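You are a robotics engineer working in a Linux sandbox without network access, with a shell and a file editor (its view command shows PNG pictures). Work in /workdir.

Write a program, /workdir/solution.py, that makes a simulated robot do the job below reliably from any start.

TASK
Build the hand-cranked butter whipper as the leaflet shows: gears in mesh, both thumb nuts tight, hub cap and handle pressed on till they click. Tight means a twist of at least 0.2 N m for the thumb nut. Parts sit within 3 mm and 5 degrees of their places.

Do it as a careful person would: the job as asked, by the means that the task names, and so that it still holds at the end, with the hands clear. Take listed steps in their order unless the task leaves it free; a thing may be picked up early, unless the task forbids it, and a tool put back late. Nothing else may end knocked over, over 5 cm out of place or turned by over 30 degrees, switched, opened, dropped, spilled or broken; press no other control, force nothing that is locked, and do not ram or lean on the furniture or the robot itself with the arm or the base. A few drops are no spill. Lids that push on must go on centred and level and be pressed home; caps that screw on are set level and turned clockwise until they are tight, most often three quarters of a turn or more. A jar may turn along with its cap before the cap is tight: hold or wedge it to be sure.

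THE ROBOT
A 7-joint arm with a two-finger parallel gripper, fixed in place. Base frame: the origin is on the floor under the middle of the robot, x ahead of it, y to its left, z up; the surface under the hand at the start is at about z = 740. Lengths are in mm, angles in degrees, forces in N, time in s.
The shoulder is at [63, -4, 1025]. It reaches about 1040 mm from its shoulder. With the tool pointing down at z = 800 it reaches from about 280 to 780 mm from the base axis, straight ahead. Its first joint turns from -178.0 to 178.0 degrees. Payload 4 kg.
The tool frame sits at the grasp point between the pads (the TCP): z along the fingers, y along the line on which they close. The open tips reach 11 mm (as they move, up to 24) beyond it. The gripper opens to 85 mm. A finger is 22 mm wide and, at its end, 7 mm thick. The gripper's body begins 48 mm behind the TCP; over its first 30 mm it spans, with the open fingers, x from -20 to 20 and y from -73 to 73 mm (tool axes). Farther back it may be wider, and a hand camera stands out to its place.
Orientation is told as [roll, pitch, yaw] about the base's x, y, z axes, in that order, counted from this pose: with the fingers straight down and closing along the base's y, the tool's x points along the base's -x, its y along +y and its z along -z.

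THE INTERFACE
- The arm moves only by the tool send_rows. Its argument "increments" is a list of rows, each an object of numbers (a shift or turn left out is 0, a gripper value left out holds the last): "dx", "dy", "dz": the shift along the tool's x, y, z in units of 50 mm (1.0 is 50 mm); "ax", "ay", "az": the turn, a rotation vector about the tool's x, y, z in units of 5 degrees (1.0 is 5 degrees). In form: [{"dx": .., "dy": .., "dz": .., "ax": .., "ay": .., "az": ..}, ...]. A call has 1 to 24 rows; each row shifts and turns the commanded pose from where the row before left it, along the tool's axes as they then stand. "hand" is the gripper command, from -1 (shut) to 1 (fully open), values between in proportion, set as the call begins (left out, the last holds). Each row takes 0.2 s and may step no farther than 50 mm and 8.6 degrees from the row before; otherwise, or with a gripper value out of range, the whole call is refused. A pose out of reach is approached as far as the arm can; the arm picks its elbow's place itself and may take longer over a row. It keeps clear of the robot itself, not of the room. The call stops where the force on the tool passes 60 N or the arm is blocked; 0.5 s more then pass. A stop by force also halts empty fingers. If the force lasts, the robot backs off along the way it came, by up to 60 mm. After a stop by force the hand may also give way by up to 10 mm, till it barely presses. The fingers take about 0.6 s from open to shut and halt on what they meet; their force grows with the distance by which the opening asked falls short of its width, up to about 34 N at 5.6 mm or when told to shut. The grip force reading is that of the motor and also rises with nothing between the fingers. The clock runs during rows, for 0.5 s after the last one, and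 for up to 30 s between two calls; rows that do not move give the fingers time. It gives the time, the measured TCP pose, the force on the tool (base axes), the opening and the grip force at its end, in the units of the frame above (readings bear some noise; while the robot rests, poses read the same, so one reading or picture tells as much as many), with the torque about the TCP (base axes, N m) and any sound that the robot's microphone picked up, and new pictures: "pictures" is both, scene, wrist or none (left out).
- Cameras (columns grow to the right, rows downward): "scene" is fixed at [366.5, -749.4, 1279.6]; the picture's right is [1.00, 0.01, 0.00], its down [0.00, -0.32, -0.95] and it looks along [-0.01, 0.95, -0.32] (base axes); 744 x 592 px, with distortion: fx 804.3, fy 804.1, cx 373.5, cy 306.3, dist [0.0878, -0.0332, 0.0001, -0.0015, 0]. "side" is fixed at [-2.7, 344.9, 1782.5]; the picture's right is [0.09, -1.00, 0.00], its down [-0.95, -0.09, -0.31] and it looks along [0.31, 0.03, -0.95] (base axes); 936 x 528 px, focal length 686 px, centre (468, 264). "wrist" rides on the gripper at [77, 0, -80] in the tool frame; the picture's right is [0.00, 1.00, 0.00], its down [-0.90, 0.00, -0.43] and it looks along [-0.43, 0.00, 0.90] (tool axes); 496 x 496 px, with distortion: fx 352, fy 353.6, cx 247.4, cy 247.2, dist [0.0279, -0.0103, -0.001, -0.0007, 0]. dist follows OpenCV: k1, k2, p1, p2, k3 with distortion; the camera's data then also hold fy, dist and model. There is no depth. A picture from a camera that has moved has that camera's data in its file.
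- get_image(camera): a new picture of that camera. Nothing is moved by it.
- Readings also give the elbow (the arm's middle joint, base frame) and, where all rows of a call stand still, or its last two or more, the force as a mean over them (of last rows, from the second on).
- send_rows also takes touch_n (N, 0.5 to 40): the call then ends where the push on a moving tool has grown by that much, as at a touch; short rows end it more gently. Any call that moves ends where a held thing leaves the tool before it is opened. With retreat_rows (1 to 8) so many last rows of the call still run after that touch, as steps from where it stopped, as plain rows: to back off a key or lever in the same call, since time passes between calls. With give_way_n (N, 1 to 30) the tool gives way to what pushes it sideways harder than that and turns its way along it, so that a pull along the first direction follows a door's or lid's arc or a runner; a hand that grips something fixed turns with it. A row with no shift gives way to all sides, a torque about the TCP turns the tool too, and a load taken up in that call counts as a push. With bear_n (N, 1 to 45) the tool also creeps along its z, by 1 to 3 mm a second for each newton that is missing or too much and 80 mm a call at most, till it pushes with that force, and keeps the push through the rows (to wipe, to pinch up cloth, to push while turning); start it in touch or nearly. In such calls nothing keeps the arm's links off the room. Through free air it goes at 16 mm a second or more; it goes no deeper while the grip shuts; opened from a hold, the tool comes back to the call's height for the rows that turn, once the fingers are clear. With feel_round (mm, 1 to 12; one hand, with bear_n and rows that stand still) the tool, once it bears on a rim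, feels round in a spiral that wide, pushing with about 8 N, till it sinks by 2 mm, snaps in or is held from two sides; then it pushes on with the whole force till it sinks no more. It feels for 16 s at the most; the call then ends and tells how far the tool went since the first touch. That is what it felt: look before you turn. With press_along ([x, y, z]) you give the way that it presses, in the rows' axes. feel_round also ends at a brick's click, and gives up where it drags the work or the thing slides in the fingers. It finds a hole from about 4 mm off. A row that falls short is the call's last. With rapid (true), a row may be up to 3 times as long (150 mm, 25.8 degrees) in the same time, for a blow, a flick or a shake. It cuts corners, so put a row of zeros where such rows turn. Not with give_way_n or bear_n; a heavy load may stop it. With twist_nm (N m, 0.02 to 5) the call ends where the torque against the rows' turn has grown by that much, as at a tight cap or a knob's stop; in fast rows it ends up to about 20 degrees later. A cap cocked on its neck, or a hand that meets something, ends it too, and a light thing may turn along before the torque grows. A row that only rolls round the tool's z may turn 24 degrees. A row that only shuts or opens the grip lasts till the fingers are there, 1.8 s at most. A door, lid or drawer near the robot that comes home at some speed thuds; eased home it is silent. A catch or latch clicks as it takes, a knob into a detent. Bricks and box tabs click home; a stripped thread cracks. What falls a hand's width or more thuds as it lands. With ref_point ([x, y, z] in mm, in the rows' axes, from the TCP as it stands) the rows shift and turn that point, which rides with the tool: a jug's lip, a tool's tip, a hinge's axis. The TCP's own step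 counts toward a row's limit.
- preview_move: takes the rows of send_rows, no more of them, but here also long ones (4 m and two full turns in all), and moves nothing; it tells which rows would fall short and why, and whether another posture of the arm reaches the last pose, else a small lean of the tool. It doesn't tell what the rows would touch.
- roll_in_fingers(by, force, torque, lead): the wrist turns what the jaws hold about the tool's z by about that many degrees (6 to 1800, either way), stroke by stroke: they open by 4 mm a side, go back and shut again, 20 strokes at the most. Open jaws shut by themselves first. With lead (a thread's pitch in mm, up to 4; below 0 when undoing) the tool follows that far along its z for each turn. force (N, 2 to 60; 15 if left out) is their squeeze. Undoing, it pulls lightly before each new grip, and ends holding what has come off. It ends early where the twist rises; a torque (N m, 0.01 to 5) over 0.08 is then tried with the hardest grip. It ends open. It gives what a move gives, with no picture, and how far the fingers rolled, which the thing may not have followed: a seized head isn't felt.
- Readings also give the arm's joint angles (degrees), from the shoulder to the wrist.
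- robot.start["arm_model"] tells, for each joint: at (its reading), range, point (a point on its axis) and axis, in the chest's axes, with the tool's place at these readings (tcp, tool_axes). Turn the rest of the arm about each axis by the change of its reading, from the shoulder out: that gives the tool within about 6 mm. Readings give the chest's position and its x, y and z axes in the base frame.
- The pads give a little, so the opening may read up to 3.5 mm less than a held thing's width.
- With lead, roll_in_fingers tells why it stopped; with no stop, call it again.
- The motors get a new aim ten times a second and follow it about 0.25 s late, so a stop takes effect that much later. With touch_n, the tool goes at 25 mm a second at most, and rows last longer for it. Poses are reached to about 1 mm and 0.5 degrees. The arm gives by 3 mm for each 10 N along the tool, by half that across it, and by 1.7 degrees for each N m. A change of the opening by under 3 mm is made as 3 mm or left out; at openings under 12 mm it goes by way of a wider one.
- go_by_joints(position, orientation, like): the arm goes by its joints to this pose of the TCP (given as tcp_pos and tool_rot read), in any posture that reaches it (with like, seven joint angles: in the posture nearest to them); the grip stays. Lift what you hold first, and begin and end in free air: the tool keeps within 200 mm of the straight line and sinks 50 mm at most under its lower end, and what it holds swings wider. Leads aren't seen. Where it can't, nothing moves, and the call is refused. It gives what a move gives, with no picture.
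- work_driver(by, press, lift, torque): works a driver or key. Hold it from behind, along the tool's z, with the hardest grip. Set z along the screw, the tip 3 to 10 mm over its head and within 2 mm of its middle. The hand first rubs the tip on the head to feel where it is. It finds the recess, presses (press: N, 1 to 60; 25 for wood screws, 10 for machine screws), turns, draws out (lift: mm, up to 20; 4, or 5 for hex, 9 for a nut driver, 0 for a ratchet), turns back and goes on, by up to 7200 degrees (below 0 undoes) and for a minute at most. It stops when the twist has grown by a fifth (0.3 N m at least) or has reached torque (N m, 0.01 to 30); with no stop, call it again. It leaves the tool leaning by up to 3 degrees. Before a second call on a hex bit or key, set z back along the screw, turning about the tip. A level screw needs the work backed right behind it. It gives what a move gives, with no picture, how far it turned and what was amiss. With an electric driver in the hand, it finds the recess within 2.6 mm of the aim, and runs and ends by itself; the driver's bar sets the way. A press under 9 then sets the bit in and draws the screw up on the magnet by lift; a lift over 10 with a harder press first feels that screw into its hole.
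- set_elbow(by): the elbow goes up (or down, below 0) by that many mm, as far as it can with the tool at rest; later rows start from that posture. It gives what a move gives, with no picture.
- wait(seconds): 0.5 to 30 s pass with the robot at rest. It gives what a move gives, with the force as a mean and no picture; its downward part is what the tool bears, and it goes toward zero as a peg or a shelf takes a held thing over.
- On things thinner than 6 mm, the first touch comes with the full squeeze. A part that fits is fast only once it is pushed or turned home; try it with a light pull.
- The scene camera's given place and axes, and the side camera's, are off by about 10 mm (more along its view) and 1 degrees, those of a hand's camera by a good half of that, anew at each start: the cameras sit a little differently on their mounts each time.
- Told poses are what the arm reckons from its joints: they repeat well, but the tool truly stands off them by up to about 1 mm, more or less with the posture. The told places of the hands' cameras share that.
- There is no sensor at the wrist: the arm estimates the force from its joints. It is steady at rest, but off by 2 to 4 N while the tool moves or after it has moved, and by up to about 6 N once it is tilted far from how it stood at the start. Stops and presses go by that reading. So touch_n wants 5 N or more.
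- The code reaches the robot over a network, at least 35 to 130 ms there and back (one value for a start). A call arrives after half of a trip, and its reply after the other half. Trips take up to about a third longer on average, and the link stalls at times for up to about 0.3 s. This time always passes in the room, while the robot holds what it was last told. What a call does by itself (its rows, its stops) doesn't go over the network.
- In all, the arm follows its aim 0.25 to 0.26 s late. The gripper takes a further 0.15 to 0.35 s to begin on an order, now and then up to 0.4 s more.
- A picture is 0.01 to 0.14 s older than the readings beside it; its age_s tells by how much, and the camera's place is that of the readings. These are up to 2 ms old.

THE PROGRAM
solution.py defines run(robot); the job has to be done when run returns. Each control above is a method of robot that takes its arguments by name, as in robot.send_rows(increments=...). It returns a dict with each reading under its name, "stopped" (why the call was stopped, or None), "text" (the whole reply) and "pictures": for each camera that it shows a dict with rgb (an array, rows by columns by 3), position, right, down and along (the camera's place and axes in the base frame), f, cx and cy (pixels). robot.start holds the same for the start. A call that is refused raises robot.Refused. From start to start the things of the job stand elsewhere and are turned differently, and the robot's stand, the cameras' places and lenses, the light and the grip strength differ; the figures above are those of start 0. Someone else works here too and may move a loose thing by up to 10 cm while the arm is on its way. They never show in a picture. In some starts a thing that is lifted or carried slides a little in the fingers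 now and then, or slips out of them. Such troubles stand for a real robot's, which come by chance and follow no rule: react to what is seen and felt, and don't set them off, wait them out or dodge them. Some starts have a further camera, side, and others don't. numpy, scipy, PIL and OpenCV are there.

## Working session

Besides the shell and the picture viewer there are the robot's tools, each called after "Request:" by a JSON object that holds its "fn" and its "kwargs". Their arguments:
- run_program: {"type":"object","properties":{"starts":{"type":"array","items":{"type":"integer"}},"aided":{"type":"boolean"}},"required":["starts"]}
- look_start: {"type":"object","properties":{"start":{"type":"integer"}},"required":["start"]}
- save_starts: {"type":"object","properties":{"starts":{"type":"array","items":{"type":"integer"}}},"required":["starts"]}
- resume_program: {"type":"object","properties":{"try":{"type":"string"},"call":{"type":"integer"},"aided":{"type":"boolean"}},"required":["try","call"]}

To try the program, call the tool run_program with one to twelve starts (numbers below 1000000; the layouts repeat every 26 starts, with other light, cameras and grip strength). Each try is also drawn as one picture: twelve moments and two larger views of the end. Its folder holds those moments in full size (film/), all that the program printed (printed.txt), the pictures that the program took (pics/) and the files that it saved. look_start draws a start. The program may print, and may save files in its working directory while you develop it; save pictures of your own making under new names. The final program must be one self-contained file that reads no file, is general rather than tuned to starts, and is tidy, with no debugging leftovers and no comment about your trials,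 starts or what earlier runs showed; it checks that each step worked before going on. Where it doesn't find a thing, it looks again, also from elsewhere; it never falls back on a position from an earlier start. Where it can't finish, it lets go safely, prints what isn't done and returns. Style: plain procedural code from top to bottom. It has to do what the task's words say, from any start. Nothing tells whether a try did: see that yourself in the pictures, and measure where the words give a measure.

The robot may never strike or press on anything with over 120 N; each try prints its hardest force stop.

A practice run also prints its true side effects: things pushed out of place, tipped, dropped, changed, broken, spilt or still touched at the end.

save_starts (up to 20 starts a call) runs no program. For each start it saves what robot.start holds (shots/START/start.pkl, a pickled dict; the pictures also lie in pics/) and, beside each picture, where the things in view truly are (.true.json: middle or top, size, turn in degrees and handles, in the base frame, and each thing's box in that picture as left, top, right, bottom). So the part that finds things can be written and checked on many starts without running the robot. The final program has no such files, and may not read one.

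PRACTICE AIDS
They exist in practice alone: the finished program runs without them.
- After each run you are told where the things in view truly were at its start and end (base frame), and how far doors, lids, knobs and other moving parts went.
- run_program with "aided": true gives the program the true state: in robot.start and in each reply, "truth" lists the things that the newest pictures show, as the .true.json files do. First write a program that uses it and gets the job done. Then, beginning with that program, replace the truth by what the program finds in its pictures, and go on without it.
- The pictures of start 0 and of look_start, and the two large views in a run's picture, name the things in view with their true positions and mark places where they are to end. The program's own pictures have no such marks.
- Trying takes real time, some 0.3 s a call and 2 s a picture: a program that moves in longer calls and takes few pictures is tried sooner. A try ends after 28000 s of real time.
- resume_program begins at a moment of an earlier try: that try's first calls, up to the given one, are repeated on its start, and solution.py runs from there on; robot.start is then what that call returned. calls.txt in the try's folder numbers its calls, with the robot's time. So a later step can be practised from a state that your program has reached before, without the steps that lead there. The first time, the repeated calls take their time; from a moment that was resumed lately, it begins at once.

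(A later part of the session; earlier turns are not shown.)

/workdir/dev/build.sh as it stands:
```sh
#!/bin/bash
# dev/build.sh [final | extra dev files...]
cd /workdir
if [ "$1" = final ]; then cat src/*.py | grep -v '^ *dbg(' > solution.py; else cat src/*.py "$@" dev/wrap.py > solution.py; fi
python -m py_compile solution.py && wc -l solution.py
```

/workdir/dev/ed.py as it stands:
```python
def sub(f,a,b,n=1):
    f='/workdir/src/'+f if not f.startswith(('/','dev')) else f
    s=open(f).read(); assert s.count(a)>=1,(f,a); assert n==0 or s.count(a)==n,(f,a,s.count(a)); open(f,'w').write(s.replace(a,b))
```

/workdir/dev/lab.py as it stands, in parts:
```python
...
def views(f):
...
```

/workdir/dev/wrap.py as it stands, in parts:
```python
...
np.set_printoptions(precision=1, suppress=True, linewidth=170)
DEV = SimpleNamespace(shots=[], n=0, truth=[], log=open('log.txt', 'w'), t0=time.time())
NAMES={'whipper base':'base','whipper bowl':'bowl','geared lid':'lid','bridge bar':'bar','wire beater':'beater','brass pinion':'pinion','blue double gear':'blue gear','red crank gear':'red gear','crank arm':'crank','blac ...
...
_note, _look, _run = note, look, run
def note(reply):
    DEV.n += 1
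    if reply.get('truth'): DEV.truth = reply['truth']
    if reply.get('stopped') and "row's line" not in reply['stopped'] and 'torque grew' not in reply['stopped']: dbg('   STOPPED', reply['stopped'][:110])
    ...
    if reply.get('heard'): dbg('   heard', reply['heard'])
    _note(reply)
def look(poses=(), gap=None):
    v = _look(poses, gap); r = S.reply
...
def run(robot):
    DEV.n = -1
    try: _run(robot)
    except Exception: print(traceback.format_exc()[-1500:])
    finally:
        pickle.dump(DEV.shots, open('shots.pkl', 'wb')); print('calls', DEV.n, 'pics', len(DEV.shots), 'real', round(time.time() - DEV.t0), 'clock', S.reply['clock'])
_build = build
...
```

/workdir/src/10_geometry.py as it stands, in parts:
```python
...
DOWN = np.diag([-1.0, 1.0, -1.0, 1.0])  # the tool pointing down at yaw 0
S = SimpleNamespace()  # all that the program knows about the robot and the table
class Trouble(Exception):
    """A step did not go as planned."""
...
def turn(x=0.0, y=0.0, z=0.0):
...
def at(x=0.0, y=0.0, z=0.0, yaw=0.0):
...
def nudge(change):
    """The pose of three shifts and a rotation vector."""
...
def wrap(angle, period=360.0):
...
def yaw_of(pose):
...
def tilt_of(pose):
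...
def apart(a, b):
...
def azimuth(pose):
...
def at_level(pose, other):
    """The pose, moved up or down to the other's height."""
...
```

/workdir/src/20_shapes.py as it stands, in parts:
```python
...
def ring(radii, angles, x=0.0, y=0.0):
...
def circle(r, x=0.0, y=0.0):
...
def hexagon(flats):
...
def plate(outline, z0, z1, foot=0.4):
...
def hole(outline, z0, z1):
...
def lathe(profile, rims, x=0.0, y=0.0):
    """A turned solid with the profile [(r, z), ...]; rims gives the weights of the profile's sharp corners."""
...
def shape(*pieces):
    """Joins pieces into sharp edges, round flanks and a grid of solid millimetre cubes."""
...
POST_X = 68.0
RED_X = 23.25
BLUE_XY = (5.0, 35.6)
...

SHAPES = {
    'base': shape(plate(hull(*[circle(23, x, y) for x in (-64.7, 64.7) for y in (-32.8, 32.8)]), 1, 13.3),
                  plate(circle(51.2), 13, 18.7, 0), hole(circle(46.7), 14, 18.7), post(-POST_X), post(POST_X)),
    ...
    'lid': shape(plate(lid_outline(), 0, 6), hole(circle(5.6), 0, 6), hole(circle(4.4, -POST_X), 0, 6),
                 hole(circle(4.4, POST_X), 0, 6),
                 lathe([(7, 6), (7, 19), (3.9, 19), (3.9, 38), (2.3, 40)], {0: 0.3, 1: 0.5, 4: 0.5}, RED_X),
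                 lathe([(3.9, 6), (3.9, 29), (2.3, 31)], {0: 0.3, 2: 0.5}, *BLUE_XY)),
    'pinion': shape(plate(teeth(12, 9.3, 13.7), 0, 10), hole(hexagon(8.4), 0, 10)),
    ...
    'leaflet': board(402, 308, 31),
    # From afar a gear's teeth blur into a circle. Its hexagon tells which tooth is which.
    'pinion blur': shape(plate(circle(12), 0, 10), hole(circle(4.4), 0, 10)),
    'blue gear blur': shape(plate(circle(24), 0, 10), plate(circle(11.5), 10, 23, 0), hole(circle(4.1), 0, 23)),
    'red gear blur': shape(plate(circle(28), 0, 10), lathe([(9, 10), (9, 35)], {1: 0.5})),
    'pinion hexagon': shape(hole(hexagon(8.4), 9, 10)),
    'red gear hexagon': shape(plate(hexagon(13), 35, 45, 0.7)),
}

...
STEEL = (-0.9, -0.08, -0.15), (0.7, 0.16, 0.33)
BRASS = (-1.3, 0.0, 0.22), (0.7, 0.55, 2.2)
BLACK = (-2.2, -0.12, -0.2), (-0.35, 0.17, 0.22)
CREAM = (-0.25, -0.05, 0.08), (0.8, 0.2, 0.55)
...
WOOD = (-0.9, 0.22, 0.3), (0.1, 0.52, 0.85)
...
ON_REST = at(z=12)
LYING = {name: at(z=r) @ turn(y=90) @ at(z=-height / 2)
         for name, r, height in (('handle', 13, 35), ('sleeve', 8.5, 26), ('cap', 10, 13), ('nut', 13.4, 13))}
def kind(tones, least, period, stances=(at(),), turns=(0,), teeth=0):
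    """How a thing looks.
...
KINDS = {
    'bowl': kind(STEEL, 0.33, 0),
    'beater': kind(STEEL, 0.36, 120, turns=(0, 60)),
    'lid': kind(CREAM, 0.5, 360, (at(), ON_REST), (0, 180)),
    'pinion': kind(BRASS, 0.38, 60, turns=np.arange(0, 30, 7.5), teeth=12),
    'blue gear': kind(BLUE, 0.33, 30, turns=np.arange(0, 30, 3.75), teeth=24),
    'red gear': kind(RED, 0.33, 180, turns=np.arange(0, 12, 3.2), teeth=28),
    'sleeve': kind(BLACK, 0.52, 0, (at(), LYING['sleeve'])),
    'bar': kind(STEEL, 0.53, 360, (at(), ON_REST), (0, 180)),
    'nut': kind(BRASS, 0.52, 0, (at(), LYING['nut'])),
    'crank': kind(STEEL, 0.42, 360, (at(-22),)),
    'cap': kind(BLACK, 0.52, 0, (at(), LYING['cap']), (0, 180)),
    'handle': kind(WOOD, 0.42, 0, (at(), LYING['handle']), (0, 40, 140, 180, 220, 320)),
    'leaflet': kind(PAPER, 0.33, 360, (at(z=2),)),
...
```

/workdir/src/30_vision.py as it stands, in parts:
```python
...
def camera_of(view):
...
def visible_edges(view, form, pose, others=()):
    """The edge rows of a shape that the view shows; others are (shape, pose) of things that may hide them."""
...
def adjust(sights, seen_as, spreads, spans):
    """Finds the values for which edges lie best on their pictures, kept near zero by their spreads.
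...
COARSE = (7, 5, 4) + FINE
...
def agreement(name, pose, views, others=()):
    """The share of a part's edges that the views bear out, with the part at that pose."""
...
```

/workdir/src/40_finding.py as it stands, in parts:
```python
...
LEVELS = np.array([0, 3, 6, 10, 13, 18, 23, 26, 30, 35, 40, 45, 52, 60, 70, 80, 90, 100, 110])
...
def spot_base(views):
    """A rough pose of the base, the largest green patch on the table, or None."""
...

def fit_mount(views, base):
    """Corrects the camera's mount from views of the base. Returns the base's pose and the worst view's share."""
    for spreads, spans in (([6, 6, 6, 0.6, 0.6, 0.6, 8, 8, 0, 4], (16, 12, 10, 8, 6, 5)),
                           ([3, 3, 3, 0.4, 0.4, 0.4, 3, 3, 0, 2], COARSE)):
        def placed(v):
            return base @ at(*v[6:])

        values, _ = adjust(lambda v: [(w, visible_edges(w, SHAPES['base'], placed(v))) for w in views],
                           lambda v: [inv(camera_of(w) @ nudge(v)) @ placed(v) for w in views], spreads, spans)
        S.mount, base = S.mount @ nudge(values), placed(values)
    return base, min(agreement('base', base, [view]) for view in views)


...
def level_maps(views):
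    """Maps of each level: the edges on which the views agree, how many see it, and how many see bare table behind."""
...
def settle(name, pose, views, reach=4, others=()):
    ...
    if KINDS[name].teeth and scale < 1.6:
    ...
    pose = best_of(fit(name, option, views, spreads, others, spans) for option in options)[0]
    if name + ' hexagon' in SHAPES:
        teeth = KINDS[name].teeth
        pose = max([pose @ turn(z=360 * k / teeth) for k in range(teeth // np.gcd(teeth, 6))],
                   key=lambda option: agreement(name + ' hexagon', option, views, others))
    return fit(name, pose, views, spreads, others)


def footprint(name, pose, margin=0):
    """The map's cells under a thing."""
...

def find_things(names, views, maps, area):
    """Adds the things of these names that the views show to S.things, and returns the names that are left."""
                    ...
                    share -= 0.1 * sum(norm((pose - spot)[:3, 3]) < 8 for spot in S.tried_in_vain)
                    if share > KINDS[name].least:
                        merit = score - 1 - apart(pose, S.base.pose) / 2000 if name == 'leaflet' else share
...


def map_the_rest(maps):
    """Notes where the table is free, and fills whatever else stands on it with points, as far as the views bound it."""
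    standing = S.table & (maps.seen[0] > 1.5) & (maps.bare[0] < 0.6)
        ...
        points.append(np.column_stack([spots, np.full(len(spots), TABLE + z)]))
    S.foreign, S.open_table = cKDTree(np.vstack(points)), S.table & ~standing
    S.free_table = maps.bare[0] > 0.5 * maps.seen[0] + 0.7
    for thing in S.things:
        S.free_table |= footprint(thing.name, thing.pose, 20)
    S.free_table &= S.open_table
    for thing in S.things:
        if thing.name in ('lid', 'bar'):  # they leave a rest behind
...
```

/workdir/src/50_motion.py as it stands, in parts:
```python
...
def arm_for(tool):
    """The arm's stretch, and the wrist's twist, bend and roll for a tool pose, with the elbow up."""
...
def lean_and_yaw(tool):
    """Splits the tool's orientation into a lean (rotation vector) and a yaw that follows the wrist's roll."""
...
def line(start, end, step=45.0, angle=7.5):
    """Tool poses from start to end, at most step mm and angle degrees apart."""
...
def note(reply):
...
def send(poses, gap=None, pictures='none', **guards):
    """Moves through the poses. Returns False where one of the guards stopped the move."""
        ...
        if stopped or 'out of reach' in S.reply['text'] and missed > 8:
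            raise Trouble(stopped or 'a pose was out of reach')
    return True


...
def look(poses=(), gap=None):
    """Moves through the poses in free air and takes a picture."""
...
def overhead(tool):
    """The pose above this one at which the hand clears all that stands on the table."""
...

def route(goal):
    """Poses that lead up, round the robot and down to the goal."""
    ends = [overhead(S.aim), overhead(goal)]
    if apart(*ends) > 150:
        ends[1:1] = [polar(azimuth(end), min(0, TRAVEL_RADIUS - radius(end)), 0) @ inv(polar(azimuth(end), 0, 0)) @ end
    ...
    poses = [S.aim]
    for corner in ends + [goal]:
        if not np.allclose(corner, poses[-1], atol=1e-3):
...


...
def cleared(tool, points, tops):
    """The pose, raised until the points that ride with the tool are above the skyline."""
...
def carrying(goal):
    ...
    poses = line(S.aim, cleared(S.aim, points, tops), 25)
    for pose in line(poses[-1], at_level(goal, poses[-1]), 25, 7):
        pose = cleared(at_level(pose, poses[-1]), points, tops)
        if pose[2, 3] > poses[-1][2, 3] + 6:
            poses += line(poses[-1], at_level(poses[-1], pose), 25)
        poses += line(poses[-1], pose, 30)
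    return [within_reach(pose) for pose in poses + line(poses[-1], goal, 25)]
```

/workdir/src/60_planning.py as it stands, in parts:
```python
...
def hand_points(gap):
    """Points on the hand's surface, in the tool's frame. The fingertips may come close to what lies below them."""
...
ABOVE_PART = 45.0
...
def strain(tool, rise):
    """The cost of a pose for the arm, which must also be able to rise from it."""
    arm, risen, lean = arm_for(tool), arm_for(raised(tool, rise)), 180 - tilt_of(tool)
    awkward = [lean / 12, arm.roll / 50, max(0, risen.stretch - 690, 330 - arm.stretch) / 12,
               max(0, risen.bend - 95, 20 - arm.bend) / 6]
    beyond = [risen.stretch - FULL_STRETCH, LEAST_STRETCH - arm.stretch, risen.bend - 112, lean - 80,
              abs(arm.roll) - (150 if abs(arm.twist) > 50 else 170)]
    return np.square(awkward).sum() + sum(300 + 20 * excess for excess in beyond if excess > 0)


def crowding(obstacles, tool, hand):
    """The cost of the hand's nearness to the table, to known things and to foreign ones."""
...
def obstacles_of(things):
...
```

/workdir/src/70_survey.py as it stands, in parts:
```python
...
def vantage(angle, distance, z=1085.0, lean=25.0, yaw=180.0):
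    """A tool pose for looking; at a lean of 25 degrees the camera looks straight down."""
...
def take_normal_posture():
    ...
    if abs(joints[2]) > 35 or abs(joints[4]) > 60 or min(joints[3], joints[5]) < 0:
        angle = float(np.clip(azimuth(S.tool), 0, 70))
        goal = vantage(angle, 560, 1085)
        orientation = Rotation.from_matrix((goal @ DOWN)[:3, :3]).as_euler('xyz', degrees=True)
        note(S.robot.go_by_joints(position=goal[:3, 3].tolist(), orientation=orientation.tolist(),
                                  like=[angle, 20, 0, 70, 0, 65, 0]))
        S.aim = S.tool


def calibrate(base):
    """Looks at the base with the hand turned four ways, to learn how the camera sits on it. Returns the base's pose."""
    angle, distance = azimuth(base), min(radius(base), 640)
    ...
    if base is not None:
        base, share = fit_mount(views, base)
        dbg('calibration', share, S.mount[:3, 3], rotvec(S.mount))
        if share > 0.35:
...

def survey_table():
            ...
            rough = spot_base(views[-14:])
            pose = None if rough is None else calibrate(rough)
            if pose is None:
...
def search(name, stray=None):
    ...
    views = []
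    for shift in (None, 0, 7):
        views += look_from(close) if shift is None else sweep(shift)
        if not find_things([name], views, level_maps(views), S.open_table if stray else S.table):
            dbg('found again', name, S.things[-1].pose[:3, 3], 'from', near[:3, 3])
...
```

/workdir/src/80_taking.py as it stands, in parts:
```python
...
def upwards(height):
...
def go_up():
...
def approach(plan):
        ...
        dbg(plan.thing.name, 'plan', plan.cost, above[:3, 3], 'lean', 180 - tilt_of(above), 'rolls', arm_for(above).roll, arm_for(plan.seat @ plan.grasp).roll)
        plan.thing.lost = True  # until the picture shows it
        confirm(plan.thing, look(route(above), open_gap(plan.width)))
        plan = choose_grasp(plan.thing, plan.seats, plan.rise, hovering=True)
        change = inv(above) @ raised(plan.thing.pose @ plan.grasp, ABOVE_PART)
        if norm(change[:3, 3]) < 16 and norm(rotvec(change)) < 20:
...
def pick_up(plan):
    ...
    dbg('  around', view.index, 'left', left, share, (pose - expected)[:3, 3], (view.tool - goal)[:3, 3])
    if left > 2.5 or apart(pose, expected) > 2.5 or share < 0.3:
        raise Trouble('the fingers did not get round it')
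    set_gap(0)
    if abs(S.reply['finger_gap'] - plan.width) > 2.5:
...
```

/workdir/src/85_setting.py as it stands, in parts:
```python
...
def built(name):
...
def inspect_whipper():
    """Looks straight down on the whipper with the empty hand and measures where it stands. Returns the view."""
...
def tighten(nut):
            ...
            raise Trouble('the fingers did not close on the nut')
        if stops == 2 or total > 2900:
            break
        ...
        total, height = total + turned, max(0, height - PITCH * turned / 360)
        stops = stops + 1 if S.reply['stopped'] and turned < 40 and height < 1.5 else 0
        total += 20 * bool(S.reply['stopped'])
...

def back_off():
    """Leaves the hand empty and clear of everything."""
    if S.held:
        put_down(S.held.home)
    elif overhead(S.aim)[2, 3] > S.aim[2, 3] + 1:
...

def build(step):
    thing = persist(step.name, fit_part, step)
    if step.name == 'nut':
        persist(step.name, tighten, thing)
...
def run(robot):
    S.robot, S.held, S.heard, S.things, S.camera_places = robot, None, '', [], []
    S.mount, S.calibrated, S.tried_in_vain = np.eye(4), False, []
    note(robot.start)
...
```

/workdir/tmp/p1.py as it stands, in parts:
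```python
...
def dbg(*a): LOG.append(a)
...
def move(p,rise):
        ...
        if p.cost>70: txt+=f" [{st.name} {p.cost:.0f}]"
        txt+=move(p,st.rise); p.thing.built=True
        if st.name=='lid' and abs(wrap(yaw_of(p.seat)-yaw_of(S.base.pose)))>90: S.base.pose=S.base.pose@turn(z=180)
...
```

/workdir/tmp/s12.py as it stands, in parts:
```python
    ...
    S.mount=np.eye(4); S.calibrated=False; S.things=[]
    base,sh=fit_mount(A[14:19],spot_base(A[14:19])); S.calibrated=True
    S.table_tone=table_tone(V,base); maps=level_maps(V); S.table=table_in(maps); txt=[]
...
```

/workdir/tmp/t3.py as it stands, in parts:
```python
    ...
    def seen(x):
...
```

```bash
cd /workdir && sed -n '/STEP 2 /,/STEP 3 /p' runs/031_start79/log.txt | cut -c1-170; grep -h "confirm lid\|confirm bar" runs/03[01]*/log.txt | cut -c1-90 | awk '{printf "%s %s %s | ", $3,$5,$NF} END{print ""}'; grep -h "TROUBLE" -B2 runs/031_start{89,102,103,83,87,100,79}/log.txt | cut -c1-150
```

```text
41 ==== STEP 2 lid clock 123.6
41 lid plan 6.16 [ 73.  767.9 843.5] lean 16.91 rolls -14.24 11.78
42   confirm lid 29 0.82 [ 0.8  0.  -0.1] -179.78
42 lid plan 17.72 [ 42.2 734.5 843.2] lean 15.72 rolls -17.79 9.53
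43   confirm lid 30 0.8 [-0.2 -0.  -0.4] -179.95
43 lid plan 18.02 [ 73.5 769.  842.7] lean 15.64 rolls -13.58 11.78
44   confirm lid 31 0.79 [0.1 0.  0.6] 179.92
47   around 32 left -0.99 0.72 [-0.3  0.7  0.7] [ 0.3 -0.1 -0.1]
48 TROUBLE lid the fingers did not close on it
51   whipper 33 0.69 [-0.4  0.1  0. ] 0.11
51 lid plan 6.01 [ 42.2 734.6 843.5] lean 15.65 rolls -17.77 9.64
52   confirm lid 34 0.81 [-0.2  0.2 -1. ] -179.89
52 lid plan 17.96 [ 73.4 769.2 842.4] lean 15.68 rolls -13.59 11.87
53   confirm lid 35 0.82 [ 0.1 -0.1  1.1] 179.95
53 lid plan 17.71 [ 42.1 734.7 843.6] lean 15.61 rolls -17.66 9.64
54   confirm lid 36 0.79 [-0.2  0.1  0.3] -179.95
57   around 37 left -0.47 0.74 [0.1 0.5 0.8] [-0.1 -0.3  0.2]
59   grip 38 0.65 [-0.1 -0.3  0.1] [ 0.2 -0.1  0.1] gap 7.6
60   grip 39 0.69 [-0.  -0.   0.1] [ 0.1  0.  -0. ] gap 7.6
60   whipper 0.54 [-0. -0.] 0.0 free 0.62 [-0.1 -0.6] -1.05
60   off [ 1.2  0.2 64.1] [-0.3 -0.2  0.3]
61   lowered 0 left 0.68 [0.8 0.6] [0.0, 0.4, -0.4]
64   whipper 40 0.56 [ 0.2 -1.2  0. ] -0.58
64   seated 0.84 [ 0.6 -0.7  1.1] 0.13
64 ==== STEP 3 pinion clock 182.0
lid 0.84 0.07 | bar 0.8 -0.12 | lid 0.88 0.03 | bar 0.8 0.03 | lid 0.83 0.25 | bar 0.78 0.06 | lid 0.87 0.15 | bar 0.81 0.09 | bar 0.81 -0.09 | lid 0.82 0.08 | bar 0.74 -0.15 | lid 0.84 -179.8 | lid 0.85 -179.78 | lid 0.83 -0.03 | lid 0.86 -0.11 | bar 0.81 -0.12 | bar 0.82 0.06 | lid 0.83 0.16 | bar 0.63 -0.01 | lid 0.87 0.05 | bar 0.81 -0.02 | lid 0.82 -179.78 | lid 0.8 -179.95 | lid 0.79 179.92 | lid 0.81 -179.89 | lid 0.82 179.95 | lid 0.79 -179.95 | bar 0.74 -0.04 | lid 0.85 -0.22 | bar 0.78 -0.04 | lid 0.83 0.17 | bar 0.79 0.12 | lid 0.86 0.03 | bar 0.81 -0.21 | lid 0.85 0.17 | bar 0.73 0.01 | 
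64 blue gear plan 4.41 [463.6 536.1 821.6] lean 0.0 rolls -6.39 -10.94
65   confirm blue gear 39 0.07 [ 1.6 -1.8  0. ] 14.34
65 TROUBLE blue gear it is no longer where it was
--
319   grip 89 0.8 [0.  0.2 0.7] [ 0.  -0.6 -1.3] gap 25.2
320    STOPPED stopped in row 19: the held thing left the tool; the commanded pose is now the measured one
320 TROUBLE handle it slipped out of the fingers
--
100   confirm sleeve 54 0.88 [-0.3 -0.5 -0.1] 0.0
103   around 55 left -0.79 0.04 [-0.1  0.9 -0. ] [ 0.3  0.2 -0.5]
103 TROUBLE sleeve the fingers did not get round it
--
106 sleeve plan 8.1 [192.  377.8 821.3] lean 8.0 rolls 3.33 72.74
107   confirm sleeve 57 0.06 [ 1.3  1.7 -0. ] 0.0
107 TROUBLE sleeve it is no longer where it was
--
32 beater plan 4.41 [358.2 638.6 862.3] lean 8.0 rolls -36.85 7.0
33   confirm beater 24 0.01 [-0.9  1.1  0. ] 0.69
33 TROUBLE beater it is no longer where it was
--
44   confirm lid 31 0.79 [0.1 0.  0.6] 179.92
47   around 32 left -0.99 0.72 [-0.3  0.7  0.7] [ 0.3 -0.1 -0.1]
48 TROUBLE lid the fingers did not close on it
```

```bash
cd /workdir && python dev/ov.py 031_start79 29 30 31r 32
```

```text
(no output)
```

View /workdir/tmp/a.jpg

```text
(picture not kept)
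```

```bash
cd /workdir && for r in runs/031_*; do echo $r; grep "stroke\|nut down" $r/log.txt | grep -v plan | awk '/nut down/{print " => ",$4,$5; next} {t=$(NF-2); if ($5>1900) printf "%s%d(%s) ", ($3=="True"?"S":""), $4, t}'; done; grep -h "stroke plan" runs/031_*/log.txt | sed 's/np.float64//g' | cut -c1-110
```

```text
runs/031_start100
120(0.32) 120(0.13) 119(0.22) S58(-0.08) S2(-0.16) S2(-0.08)  =>  2 2266.5
180(0.18) 180(0.09) S27(-0.18) S2(-0.16)  =>  2 2233.34
runs/031_start102
180(0.04) 180(0.09) S22(-0.11) S148(-0.11) S26(0.11) S16(-0.17)  =>  2 2459.49
180(-0.13) 180(-0.04) 179(0.05) S10(-0.13) S10(-0.05)  =>  2 2428.06
runs/031_start103
179(0.01) 180(-0.08) 179(0.01) S5(-0.12) S4(-0.15)  =>  2 2389.14
180(-0.15) 180(-0.09) S90(-0.22) S14(-0.15) S19(-0.08)  =>  2 2284.58
runs/031_start79
180(0.08) S179(-0.13) S10(-0.12) S13(0.01)  =>  2 2246.93
180(0.0) 179(0.15) S36(-0.09) S116(-0.22) S59(0.01) S0(-0.04) S61(0.07) S2(-0.09) S2(-0.17)  =>  2 2580.82
runs/031_start83
179(0.1) 179(0.12) S16(0.01) S36(0.05)  =>  2 2314.26
180(0.01) S96(0.39) S64(0.05) S41(0.06) S17(0.18) S51(0.26) S14(0.29) 179(0.22) S20(0.26) S15(0.11)  =>  2 2712.63
runs/031_start87
119(0.05) 120(0.05) 119(0.32) S25(0.14) S6(0.05)  =>  2 2261.01
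179(0.21) 180(0.03) S16(0.03) S72(0.06) S74(0.1) S23(0.0) S16(0.13)  =>  2 2446.5
runs/031_start89
180(0.09) S67(0.1) S128(-0.02) 179(0.12) S11(0.07) S10(0.04)  =>  2 2458.9
180(0.14) 180(0.15) S15(0.06) S16(0.07)  =>  2 2232.92
runs/031_start90
180(-0.08) 179(0.11) S28(-0.09) S1(-0.39)  =>  2 2249.05
180(-0.07) S156(-0.15) S30(-0.44) S2(-0.33)  =>  2 2295.34
153   stroke plan ((51.25519332204635), (24.0), (72.68068692158855), 120)
257   stroke plan ((24.350426394767133), (8.537736562175269e-07), (89.99999999999999), 180)
136   stroke plan ((33.91646092841128), (0.0), (90.00000000000001), 180)
218   stroke plan ((23.795015374622132), (0.0), (90.0), 180)
138   stroke plan ((28.248772034829738), (8.537736562175269e-07), (90.0), 180)
216   stroke plan ((23.72207734391133), (0.0), (89.99999999999997), 180)
142   stroke plan ((23.803718029361388), (0.0), (89.99999999999999), 180)
217   stroke plan ((24.484705748590557), (0.0), (90.00000000000001), 180)
151   stroke plan ((26.391081728936676), (0.0), (90.00000000000003), 180)
229   stroke plan ((22.478204860279476), (0.0), (90.00000000000003), 180)
145   stroke plan ((39.59241771298396), (8.0), (63.53780712958127), 120)
248   stroke plan ((24.062456183934223), (0.0), (89.99999999999999), 180)
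141   stroke plan ((23.348398374981095), (0.0), (75.00000000000003), 180)
223   stroke plan ((23.208912566407413), (0.0), (90.00000000000003), 180)
174   stroke plan ((23.785332005314135), (0.0), (89.99999999999999), 180)
252   stroke plan ((23.795238341278587), (0.0), (90.00000000000001), 180)
```

```bash
cd /workdir && cp -r src tmp/src_031 && cat > tmp/e1.py <<'EOF'
exec(open('dev/ed.py').read())
# --- shapes
f='src/20_shapes.py'
sub(f,"""SHAPES = {
    'base'""","""LID_PINS = (lathe([(7, 6), (7, 19), (3.9, 19), (3.9, 38), (2.3, 40)], {0: 0.3, 1: 0.5, 4: 0.5}, RED_X),
            lathe([(3.9, 6), (3.9, 29), (2.3, 31)], {0: 0.3, 2: 0.5}, *BLUE_XY))

SHAPES = {
    'base'""")
sub(f,"""                 hole(circle(4.4, POST_X), 0, 6),
                 lathe([(7, 6), (7, 19), (3.9, 19), (3.9, 38), (2.3, 40)], {0: 0.3, 1: 0.5, 4: 0.5}, RED_X),
                 lathe([(3.9, 6), (3.9, 29), (2.3, 31)], {0: 0.3, 2: 0.5}, *BLUE_XY)),""","""                 hole(circle(4.4, POST_X), 0, 6), *LID_PINS),""")
sub(f,"    # From afar a gear's teeth blur into a circle. Its hexagon tells which tooth is which.\n","    # From afar a gear's teeth blur into a circle.\n")
sub(f,"""    'pinion hexagon': shape(hole(hexagon(8.4), 9, 10)),
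    'red gear hexagon': shape(plate(hexagon(13), 35, 45, 0.7)),
""","""    # A detail tells apart the turns at which a part's outline is the same.
    'pinion detail': shape(hole(hexagon(8.4), 9, 10)),
    'red gear detail': shape(plate(hexagon(13), 35, 45, 0.7)),
    'lid detail': shape(*LID_PINS),
    'bar detail': shape(hole(circle(9.5, RED_X), 5, 6)),
""")
sub(f,"BRASS = (-1.3, 0.0, 0.22), (0.7, 0.55, 2.2)","BRASS = (-1.3, -0.12, 0.17), (0.7, 0.55, 2.2)")
sub(f,"kind(CREAM, 0.5, 360, (at(), ON_REST), (0, 180))","kind(CREAM, 0.5, 360, (at(), ON_REST))")
sub(f,"kind(STEEL, 0.53, 360, (at(), ON_REST), (0, 180))","kind(STEEL, 0.53, 360, (at(), ON_REST))")
# --- finding
f='src/40_finding.py'
sub(f,"""    if name + ' hexagon' in SHAPES:
        teeth = KINDS[name].teeth
        pose = max([pose @ turn(z=360 * k / teeth) for k in range(teeth // np.gcd(teeth, 6))],
                   key=lambda option: agreement(name + ' hexagon', option, views, others))
""","""    if name + ' detail' in SHAPES:
        pose = max([pose @ turn(z=a) for a in np.arange(0, KINDS[name].period - 1, 360 / (KINDS[name].teeth or 2))],
                   key=lambda option: max(0.12, agreement(name + ' detail', option, views, others)))
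""")
sub(f,"""def fit_mount(views, base):
    \"\"\"Corrects the camera's mount from views of the base. Returns the base's pose and the worst view's share.\"\"\"
    for spreads, spans in (([6, 6, 6, 0.6, 0.6, 0.6, 8, 8, 0, 4], (16, 12, 10, 8, 6, 5)),
                           ([3, 3, 3, 0.4, 0.4, 0.4, 3, 3, 0, 2], COARSE)):
        def placed(v):
            return base @ at(*v[6:])

        values, _ = adjust(lambda v: [(w, visible_edges(w, SHAPES['base'], placed(v))) for w in views],
                           lambda v: [inv(camera_of(w) @ nudge(v)) @ placed(v) for w in views], spreads, spans)
        S.mount, base = S.mount @ nudge(values), placed(values)
    return base, min(agreement('base', base, [view]) for view in views)
""","""def fit_mount(views, base, spreads=(3, 3, 3, 0.4, 0.4, 0.4, 3, 3, 0, 2), spans=COARSE):
    \"\"\"Corrects the camera's mount together with the base's pose, and returns the latter.\"\"\"
    values, _ = adjust(lambda v: [(w, visible_edges(w, SHAPES['base'], base @ at(*v[6:]))) for w in views],
                       lambda v: [inv(camera_of(w) @ nudge(v)) @ base @ at(*v[6:]) for w in views], spreads, spans)
    S.mount = S.mount @ nudge(values)
    return base @ at(*values[6:])
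""")
sub(f,"""    S.foreign, S.open_table = cKDTree(np.vstack(points)), S.table & ~standing
    S.free_table = maps.bare[0] > 0.5 * maps.seen[0] + 0.7
    for thing in S.things:
        S.free_table |= footprint(thing.name, thing.pose, 20)
    S.free_table &= S.open_table
""","""    S.foreign = cKDTree(np.vstack(points))
    S.open_table = S.table & ~(standing & (maps.bare[np.searchsorted(LEVELS, 52)] < 0.6))
    S.free_table = maps.bare[0] > 0.5 * maps.seen[0] + 0.7
    for thing in S.things:
        S.free_table |= footprint(thing.name, thing.pose, 20)
    S.free_table &= S.table & ~standing
""")
sub(f,'''    """Notes where the table is free, and fills whatever else stands on it with points, as far as the views bound it."""''',
'''    """Fills whatever else stands on the table with points, and notes where the table is open to view and free."""''')
# --- survey
f='src/70_survey.py'
sub(f,"def calibrate(base):","def calibrate(base, far_views):")
sub(f,"""        base, share = fit_mount(views, base)
""","""        base = fit_mount(views, base, [6, 6, 6, 0.6, 0.6, 0.6, 8, 8, 0, 4], (16, 12, 10, 8, 6, 5))
        for used in (views, views + far_views, views + far_views):
            base = fit_mount(used, base)
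        share = min(agreement('base', base, [view]) for view in views)
""")
sub(f,"calibrate(rough)","calibrate(rough, views[-14:])")
sub(f,"S.open_table if stray else S.table","S.open_table")
sub(f,"""        angle = float(np.clip(azimuth(S.tool), 0, 70))
        goal = vantage(angle, 560, 1085)
        orientation = Rotation.from_matrix((goal @ DOWN)[:3, :3]).as_euler('xyz', degrees=True)
        note(S.robot.go_by_joints(position=goal[:3, 3].tolist(), orientation=orientation.tolist(),
                                  like=[angle, 20, 0, 70, 0, 65, 0]))
        S.aim = S.tool
""","""        angle = float(np.clip(azimuth(S.tool), 0, 70))
        goal = vantage(angle, 560, 1085)
        orientation = Rotation.from_matrix((goal @ DOWN)[:3, :3]).as_euler('xyz', degrees=True)
        if S.aim[2, 3] < 1010:
            send(upwards(1030 - S.aim[2, 3]))
        with suppress(S.robot.Refused):
            note(S.robot.go_by_joints(position=goal[:3, 3].tolist(), orientation=orientation.tolist(),
                                      like=[angle, 20, 0, 70, 0, 65, 0]))
            S.aim = S.tool
""")
# --- motion
f='src/50_motion.py'
sub(f,"""            raise Trouble(stopped or 'a pose was out of reach')""","""            S.shunned.append(poses[-1])
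            raise Trouble(stopped or 'a pose was out of reach')""")
sub(f,"""def route(goal):
    \"\"\"Poses that lead up, round the robot and down to the goal.\"\"\"
    ends = [overhead(S.aim), overhead(goal)]
""","""def unbent(tool):
    \"\"\"The pose, set upright if the wrist bends backwards in it: the wrist must unbend before the hand swings round.\"\"\"
    return at(*tool[:3, 3], lean_and_yaw(tool)[3]) @ DOWN if abs(arm_for(tool).twist) > 80 else tool


def route(goal):
    \"\"\"Poses that lead up, round the robot and down to the goal.\"\"\"
    ends = [overhead(unbent(S.aim)), overhead(unbent(goal))]
""")
sub(f,"    for corner in ends + [goal]:","    for corner in [overhead(S.aim), *ends, overhead(goal), goal]:")
sub(f,"""    for pose in line(poses[-1], at_level(goal, poses[-1]), 25, 7):
        pose = cleared(at_level(pose, poses[-1]), points, tops)
        if pose[2, 3] > poses[-1][2, 3] + 6:
            poses += line(poses[-1], at_level(poses[-1], pose), 25)
        poses += line(poses[-1], pose, 30)
""","""    for corner in (unbent(S.aim), unbent(goal), goal):
        for pose in line(poses[-1], at_level(corner, poses[-1]), 25, 7):
            pose = cleared(at_level(pose, poses[-1]), points, tops)
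            if pose[2, 3] > poses[-1][2, 3] + 6:
                poses += line(poses[-1], at_level(poses[-1], pose), 25)
            poses += line(poses[-1], pose, 30)
""")
# --- planning
f='src/60_planning.py'
sub(f,"""    awkward = [lean / 12, arm.roll / 50, max(0, risen.stretch - 690, 330 - arm.stretch) / 12,
               max(0, risen.bend - 95, 20 - arm.bend) / 6]
""","""    forward, sideways = ring(arm.bend, abs(arm.twist))[0]
    awkward = [lean / 12, arm.roll / 50, max(0, risen.stretch - 690, 330 - arm.stretch) / 12,
               max(0, risen.bend - 95, 20 - arm.bend) / 6, np.clip(0.2 * sideways - forward, 0, sideways) / 4]
    failures = sum(apart(tool, other) < 30 and norm((tool - other)[:3, :3]) < 0.6 for other in S.shunned)
""")
sub(f,"    return np.square(awkward).sum() + sum(","    return np.square(awkward).sum() + 80 * failures + sum(")
# --- taking
f='src/80_taking.py'
sub(f,"""        plan.thing.lost = True  # until the picture shows it
""","""        plan.thing.lost = True  # until the picture shows it
        if strain(plan.thing.pose @ plan.grasp, ABOVE_PART) > 550:
            raise Trouble('it seems to lie out of reach')
""")
sub(f,"""    if left > 2.5 or apart(pose, expected) > 2.5 or share < 0.3:
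""","""    if left > 2.5 or apart(pose, expected) > 2.5 or share < 0.3:
        thing.lost = share < 0.15
""")
f='src/85_setting.py'
sub(f,"total > 2900","total > 3400")
sub(f,"and height < 1.5 else 0","and height < 0.1 else 0")
sub(f,"""                back_off()
                inspect_whipper()""","""                back_off()
                if S.shunned:
                    take_normal_posture()
                inspect_whipper()""")
sub(f,"""def build(step):
""","""def build(step):
    S.shunned = []
""")
sub(f,"S.mount, S.calibrated, S.tried_in_vain = np.eye(4), False, []","S.mount, S.calibrated, S.tried_in_vain, S.shunned = np.eye(4), False, [], []")
EOF
python tmp/e1.py && cat >> dev/lab.py <<'EOF'
S.shunned=[]
def calib(A):
    S.mount=np.eye(4); S.calibrated=False; S.things=[]; views=A[14:19]; base=spot_base(views)
    base = fit_mount(views, base, [6, 6, 6, 0.6, 0.6, 0.6, 8, 8, 0, 4], (16, 12, 10, 8, 6, 5))
    for used in (views, A[:19], A[:19]): base = fit_mount(used, base)
    S.calibrated=True
    return base,min(agreement('base', base, [view]) for view in views)
EOF
sed -i 's/base,sh=fit_mount(A\[14:19\],spot_base(A\[14:19\]))/base,sh=calib(A)/' tmp/s6.py tmp/s12.py && ls -d runs/03[01]_* | xargs -n 7 -P 2 python tmp/s12.py
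```

```text
Traceback (most recent call last):
  File "/workdir/tmp/e1.py", line 4, in <module>
    sub(f,"""SHAPES = {
    ~~~^^^^^^^^^^^^^^^^
  File "<string>", line 3, in sub
FileNotFoundError: [Errno 2] No such file or directory: '/workdir/src/src/20_shapes.py'
Traceback (most recent call last):
  File "/workdir/tmp/s12.py", line 5, in <module>
    base,sh=calib(A); S.calibrated=True
            ^^^^^
NameError: name 'calib' is not defined
Traceback (most recent call last):
  File "/workdir/tmp/s12.py", line 5, in <module>
    base,sh=calib(A); S.calibrated=True
            ^^^^^
NameError: name 'calib' is not defined
```

```bash
cd /workdir && sed -i "s#^f='src/#f='#" tmp/e1.py && python tmp/e1.py && cat >> dev/lab.py <<'EOF'
S.shunned=[]
def calib(A):
    S.mount=np.eye(4); S.calibrated=False; S.things=[]; views=A[14:19]; base=spot_base(views)
    base = fit_mount(views, base, [6, 6, 6, 0.6, 0.6, 0.6, 8, 8, 0, 4], (16, 12, 10, 8, 6, 5))
    for used in (views, A[:19], A[:19]): base = fit_mount(used, base)
    S.calibrated=True
    return base,min(agreement('base', base, [view]) for view in views)
EOF
grep -c "def calib" dev/lab.py; ls -d runs/03[01]_* | xargs -n 7 -P 2 python tmp/s12.py
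```

```text
1
63 base 0.50 0.51 bowl 0.45 | beat 0.63 | lid 0.83 | pini 0.71 | blue 0.57 | red  0.58 | slee 0.87/0.86 F0.47v3L | bar 0.81 F0.47v7 | nut 0.81/0.80 F0.49v2 | cran 0.55 | cap 0.84 F0.42v2L | hand 0.61 F0.37v7L
102 base 0.47 0.49 bowl 0.46 | beat 0.49 | lid 0.80 | pini 0.59 F0.27v3 | blue 0.52 | red  0.55 | slee 0.74/0.74 F0.38v4L | bar 0.64 F0.42v4 | nut 0.74/0.72 F0.45v2L | cran 0.61 | cap 0.74 F0.36v3L | hand 0.64 F0.33v5L
64 base 0.50 0.57 bowl 0.46 | beat 0.64 | lid 0.80 | pini 0.81 | blue 0.66 | red  0.67 | slee 0.84/0.83 F0.44v3 | bar 0.84 F0.46v3 | nut 0.82/0.81 F0.38v3 | cran 0.80 | cap 0.79 F0.37v3L | hand 0.75 F0.37v5L
103 base 0.58 0.64 bowl 0.60 | beat 0.72 | lid 0.88 F0.34v3 | pini 0.82 F0.30v3 | blue 0.75 | red  0.78 | slee 0.90/0.90 F0.42v3L | bar 0.88 F0.57v7 | nut 0.88/0.86 F0.49v2 | cran 0.84 | cap 0.86 F0.40v2L | hand 0.75 F0.37v6L
73 base 0.57 0.64 bowl 0.56 F0.26v2 | beat 0.68 | lid 0.88 | pini 0.79 F0.27v5 | blue 0.75 | red  0.71 | slee 0.86/0.82 F0.46v3L | bar 0.86 F0.50v7 | nut 0.87/0.86 F0.48v3 | cran 0.72 | cap 0.86 F0.43v3 | hand 0.76 F0.28v5L
79 base 0.47 0.60 bowl 0.48 | beat 0.57 | lid 0.80 | pini 0.73 F0.26v6 | blue 0.60 | red  0.61 | slee 0.82/0.78 F0.47v7L | bar 0.76 F0.46v9 | nut 0.82/0.79 F0.40v6L | cran 0.68 | cap 0.81 F0.41v3 | hand 0.65 F0.37v3
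74 base 0.54 0.59 bowl 0.44 F0.26v6 | beat 0.61 F0.27v3 | lid 0.84 | pini 0.76 F0.26v3 | blue 0.70 | red  0.69 | slee 0.89/0.88 F0.50v3L | bar 0.84 F0.47v5 | nut 0.84/0.80 F0.50v2 | cran 0.77 | cap 0.83 F0.42v3L | hand 0.69 F0.33v6L
83 base 0.53 0.60 bowl 0.46 F0.27v5 | beat 0.60 | lid 0.79 | pini 0.74 | blue 0.65 | red  0.63 | slee 0.87/0.86 F0.50v7L | bar 0.83 F0.53v6 | nut 0.81/0.79 F0.45v2 | cran 0.65 | cap 0.80 F0.36v3 | hand 0.72 F0.28v3L
76 base 0.48 0.50 bowl 0.45 | beat 0.54 F0.28v2 | lid 0.82 | pini 0.59 | blue 0.55 | red  0.54 | slee 0.80/0.79 F0.45v3L | bar 0.76 F0.44v7 | nut 0.78/0.76 F0.44v3L | cran 0.58 | cap 0.78 F0.34v4L | hand 0.59 F0.27v6L
87 base 0.48 0.59 bowl 0.52 | beat 0.64 | lid 0.84 | pini 0.78 F0.27v3 | blue 0.64 | red  0.62 | slee 0.87/0.86 F0.45v3L | bar 0.83 F0.55v7 | nut 0.81/0.80 F0.57v2 | cran 0.69 | cap 0.85 F0.40v5L | hand 0.68 F0.31v6L
77 base 0.49 0.52 bowl 0.44 | beat 0.52 | lid 0.76 | pini 0.56 | blue 0.52 | red  0.54 | slee 0.76/0.75 F0.44v3L | bar 0.72 F0.47v7 | nut 0.78/0.73 F0.49v2 | cran 0.50 | cap 0.79 F0.37v2L | hand 0.61 F0.27v3
89 base 0.60 0.62 bowl 0.54 F0.27v7 | beat 0.72 | lid 0.88 F0.28v7 | pini 0.79 F0.26v5 | blue 0.69 | red  0.67 F0.26v7 | slee 0.88/0.87 F0.51v3L | bar 0.86 F0.51v7 | nut 0.87/0.85 F0.44v3L | cran 0.73 | cap 0.86 F0.44v4L | hand 0.66 F0.40v6L
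90 base 0.45 0.52 bowl 0.36 | beat 0.52 | lid 0.73 | pini 0.68 | blue 0.51 | red  0.55 | slee 0.76/0.75 F0.37v3L | bar 0.77 F0.44v3 | nut 0.74/0.73 F0.45v4L | cran 0.73 F0.30v2 | cap 0.76 F0.40v3L | hand 0.67 F0.34v4L
100 base 0.48 0.57 bowl 0.55 | beat 0.61 | lid 0.85 | pini 0.73 F0.27v3 | blue 0.64 | red  0.63 | slee 0.87/0.86 F0.54v5L | bar 0.81 F0.46v6 | nut 0.84/0.80 F0.52v3L | cran 0.75 | cap 0.81 F0.39v4L | hand 0.66 F0.27v7
```

```bash
cd /workdir && cat > tmp/e2.py <<'EOF'
exec(open('dev/ed.py').read())
f='20_shapes.py'
sub(f,"'bowl': kind(STEEL, 0.33, 0)","'bowl': kind(STEEL, 0.31, 0)")
sub(f,"kind(BLACK, 0.52, 0, (at(), LYING['sleeve']))","kind(BLACK, 0.57, 0, (at(), LYING['sleeve']))")
sub(f,"kind(STEEL, 0.53, 360, (at(), ON_REST))","kind(STEEL, 0.58, 360, (at(), ON_REST))")
sub(f,"kind(BRASS, 0.52, 0,","kind(BRASS, 0.58, 0,")
sub(f,"kind(BLACK, 0.52, 0, (at(), LYING['cap'])","kind(BLACK, 0.54, 0, (at(), LYING['cap'])")
sub(f,"kind(WOOD, 0.42, 0,","kind(WOOD, 0.45, 0,")
f='40_finding.py'
sub(f,"def find_things(names, views, maps, area):","def find_things(names, views, maps, area, strictness=1.0):")
sub(f,"if share > KINDS[name].least:","if share > strictness * KINDS[name].least:")
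f='70_survey.py'
sub(f,"""    for shift in (None, 0, 7):
""","""    for shift, strictness in ((None, 1.0), (0, 0.95), (7, 0.8)):
""")
sub(f,"level_maps(views), S.open_table):","level_maps(views), S.open_table, strictness):")
EOF
python tmp/e2.py && python - <<'EOF'
import re
s=open('/workdir/tmp/p1.py').read()
if 'twist' not in s:
    s=s.replace("        txt+=move(p,st.rise); p.thing.built=True","""        if st.name=='handle' or max(abs(arm_for(q@p.grasp).twist) for q in (p.thing.pose,p.seat))>80: txt+=' {'+st.name+f' {p.cost:.0f} '+' -> '.join('l%.0f t%.0f b%.0f r%.0f'%(180-tilt_of(q@p.grasp),a.twist,a.bend,a.roll) for q in (p.thing.pose,p.seat) for a in [arm_for(q@p.grasp)])+'}'
        txt+=move(p,st.rise); p.thing.built=True""")
    open('/workdir/tmp/p1.py','w').write(s)
EOF
ls shots | tr '\n' ' '; seq 0 25 | xargs -n 13 -P 2 python tmp/p1.py 2>&1 | sort -n
```

```text
0 1 10 11 12 13 14 15 16 17 18 19 2 20 21 22 23 24 25 3 4 5 6 7 8 9 0  {handle 44 l26 t-25 b77 r31 -> l68 t-68 b78 r-79} [ 25.  93. 151.]
1  {handle 38 l47 t75 b47 r-96 -> l45 t-74 b34 r-36} [ 24.  97. 153.]
2  {handle 36 l47 t-52 b58 r44 -> l45 t178 b15 r0} [ 23. 104. 160.]
3  {handle 35 l47 t-34 b91 r21 -> l45 t72 b39 r43} [ 21.  98. 157.]
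4  {handle 36 l37 t-76 b29 r-19 -> l55 t56 b79 r-58} [ 24.  98. 159.]
5  {handle 38 l33 t-4 b85 r-20 -> l60 t79 b59 r54} [ 24.  97. 156.]
6  {handle 47 l26 t16 b95 r-4 -> l68 t73 b75 r72} [ 23.  99. 159.]
7  {handle 49 l20 t19 b77 r-13 -> l75 t-72 b86 r-65} [ 22.  94. 155.]
8  {handle 38 l33 t-26 b66 r5 -> l60 t68 b69 r67} [ 21. 101. 158.]
9  {handle 36 l47 t176 b42 r23 -> l45 t39 b92 r-56} [ 27.  92. 152.]
10  {handle 43 l26 t18 b85 r-7 -> l68 t-64 b88 r-63} [ 23. 101. 153.]
11  [handle 571 detour 50 tilt90 10s] {handle 35 l47 t-36 b91 r24 -> l45 t78 b39 r47} [ 21.  99. 150.]
12  [handle 572 detour 49 tilt90 8s] {handle 35 l47 t43 b76 r-24 -> l45 t81 b30 r33} [ 24.  98. 151.]
13  {handle 40 l37 t167 b31 r-13 -> l55 t57 b72 r-43} [ 24. 104. 158.]
14  {handle 40 l33 t-17 b97 r3 -> l60 t77 b61 r60} [ 24.  94. 156.]
15  {handle 36 l47 t-42 b88 r38 -> l45 t-72 b45 r-59} [ 23.  93. 152.]
16  {handle 36 l47 t-53 b62 r56 -> l45 t-72 b37 r-41} [ 22. 106. 158.]
17  {handle 36 l47 t73 b49 r61 -> l45 t-36 b92 r48} [ 23. 101. 156.]
18  {handle 37 l37 t69 b40 r51 -> l55 t-59 b72 r53} [ 25.  93. 152.]
19  {handle 49 l20 t19 b77 r-16 -> l75 t-69 b87 r-76} [ 24. 104. 158.]
20  {handle 36 l47 t46 b65 r-49 -> l45 t70 b41 r45} [ 22. 101. 158.]
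21  {handle 57 l15 t16 b74 r-92 -> l75 t72 b85 r72} [ 22. 108. 159.]
22  [bar 1146 detour 48 tilt0 5s] {handle 40 l56 t174 b64 r-10 -> l35 t-33 b90 r66} [ 23.  91. 148.]
23  {handle 53 l20 t-18 b34 r1 -> l75 t76 b82 r-116} [ 23.  93. 152.]
24  [crank 747 detour 46 tilt0 2s] [handle 302 detour 51 tilt90 8s] {handle 35 l47 t-36 b91 r24 -> l45 t78 b34 r38} [ 25.  93. 152.]
25  [lid 70] {handle 35 l47 t28 b97 r-14 -> l45 t77 b25 r26} [ 24. 102. 158.]
```

```bash
cd /workdir && python - <<'EOF'
exec(open('dev/ed.py').read())
sub('50_motion.py','''    """The pose, set upright if the wrist bends backwards in it: the wrist must unbend before the hand swings round."""''','''    """The pose, set upright if the wrist bends sideways or backwards, which it must undo before it swings round."""''')
sub('50_motion.py',"abs(arm_for(tool).twist) > 80 else tool","abs(arm_for(tool).twist) > 60 else tool")
s=open('dev/wrap.py').read()
s=s.replace("    _note(reply)\n","    DEV.trace.append({k: reply.get(k) for k in ('clock', 'tcp_pos', 'tool_rot', 'joint angles', 'contact_force', 'ft_torque', 'finger_gap', 'grasp_force', 'stopped')})\n    _note(reply)\n")
s=s.replace("shots=[], n=0,","shots=[], trace=[], n=0,")
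s=s.replace("    try: _run(robot)\n","    try:\n        _run(robot)\n        if any(t.name == 'handle' and t.built for t in S.things): side_views()\n")
s=s.replace("        pickle.dump(DEV.shots,","        pickle.dump(DEV.trace, open('trace.pkl', 'wb')); pickle.dump(DEV.shots,")
s+='''def side_views():
    c = built('crank').pose @ at(25, 0, 5); ob = obstacles_of(S.things); dbg('==== SIDE', len(DEV.shots))
    for side in (90, -90):
        P = [at(*c[:3, 3], yaw_of(c) + side + d) @ DOWN @ turn(y=lean) @ at(z=-75) for lean in (-35, -20) for d in (-20, 0, 20)]
        cost = lambda p: strain(p, 40) + crowding(ob, p, hand_points(85))
        p = min(P, key=cost)
        if cost(p) < 100: look(route(p), 85)
    go_up()
'''
open('dev/wrap.py','w').write(s)
EOF
seq 0 25 | xargs -n 13 -P 2 python tmp/p1.py 2>&1 | sort -n | grep -c "<"; python tmp/s6.py runs/031_start{90,79} runs/030_start{74,77}; dev/build.sh
```

```text
0
runs/031_start90 0.45 left []  [leaflet d12 dz4 yaw-0] 27s
runs/031_start79 0.47 left []  [leaflet d12 dz4 yaw-0] 30s
runs/030_start74 0.54 left []  26s
runs/030_start77 0.49 left []  [leaflet?] 25s
maxrss MB 854
1615 solution.py
```

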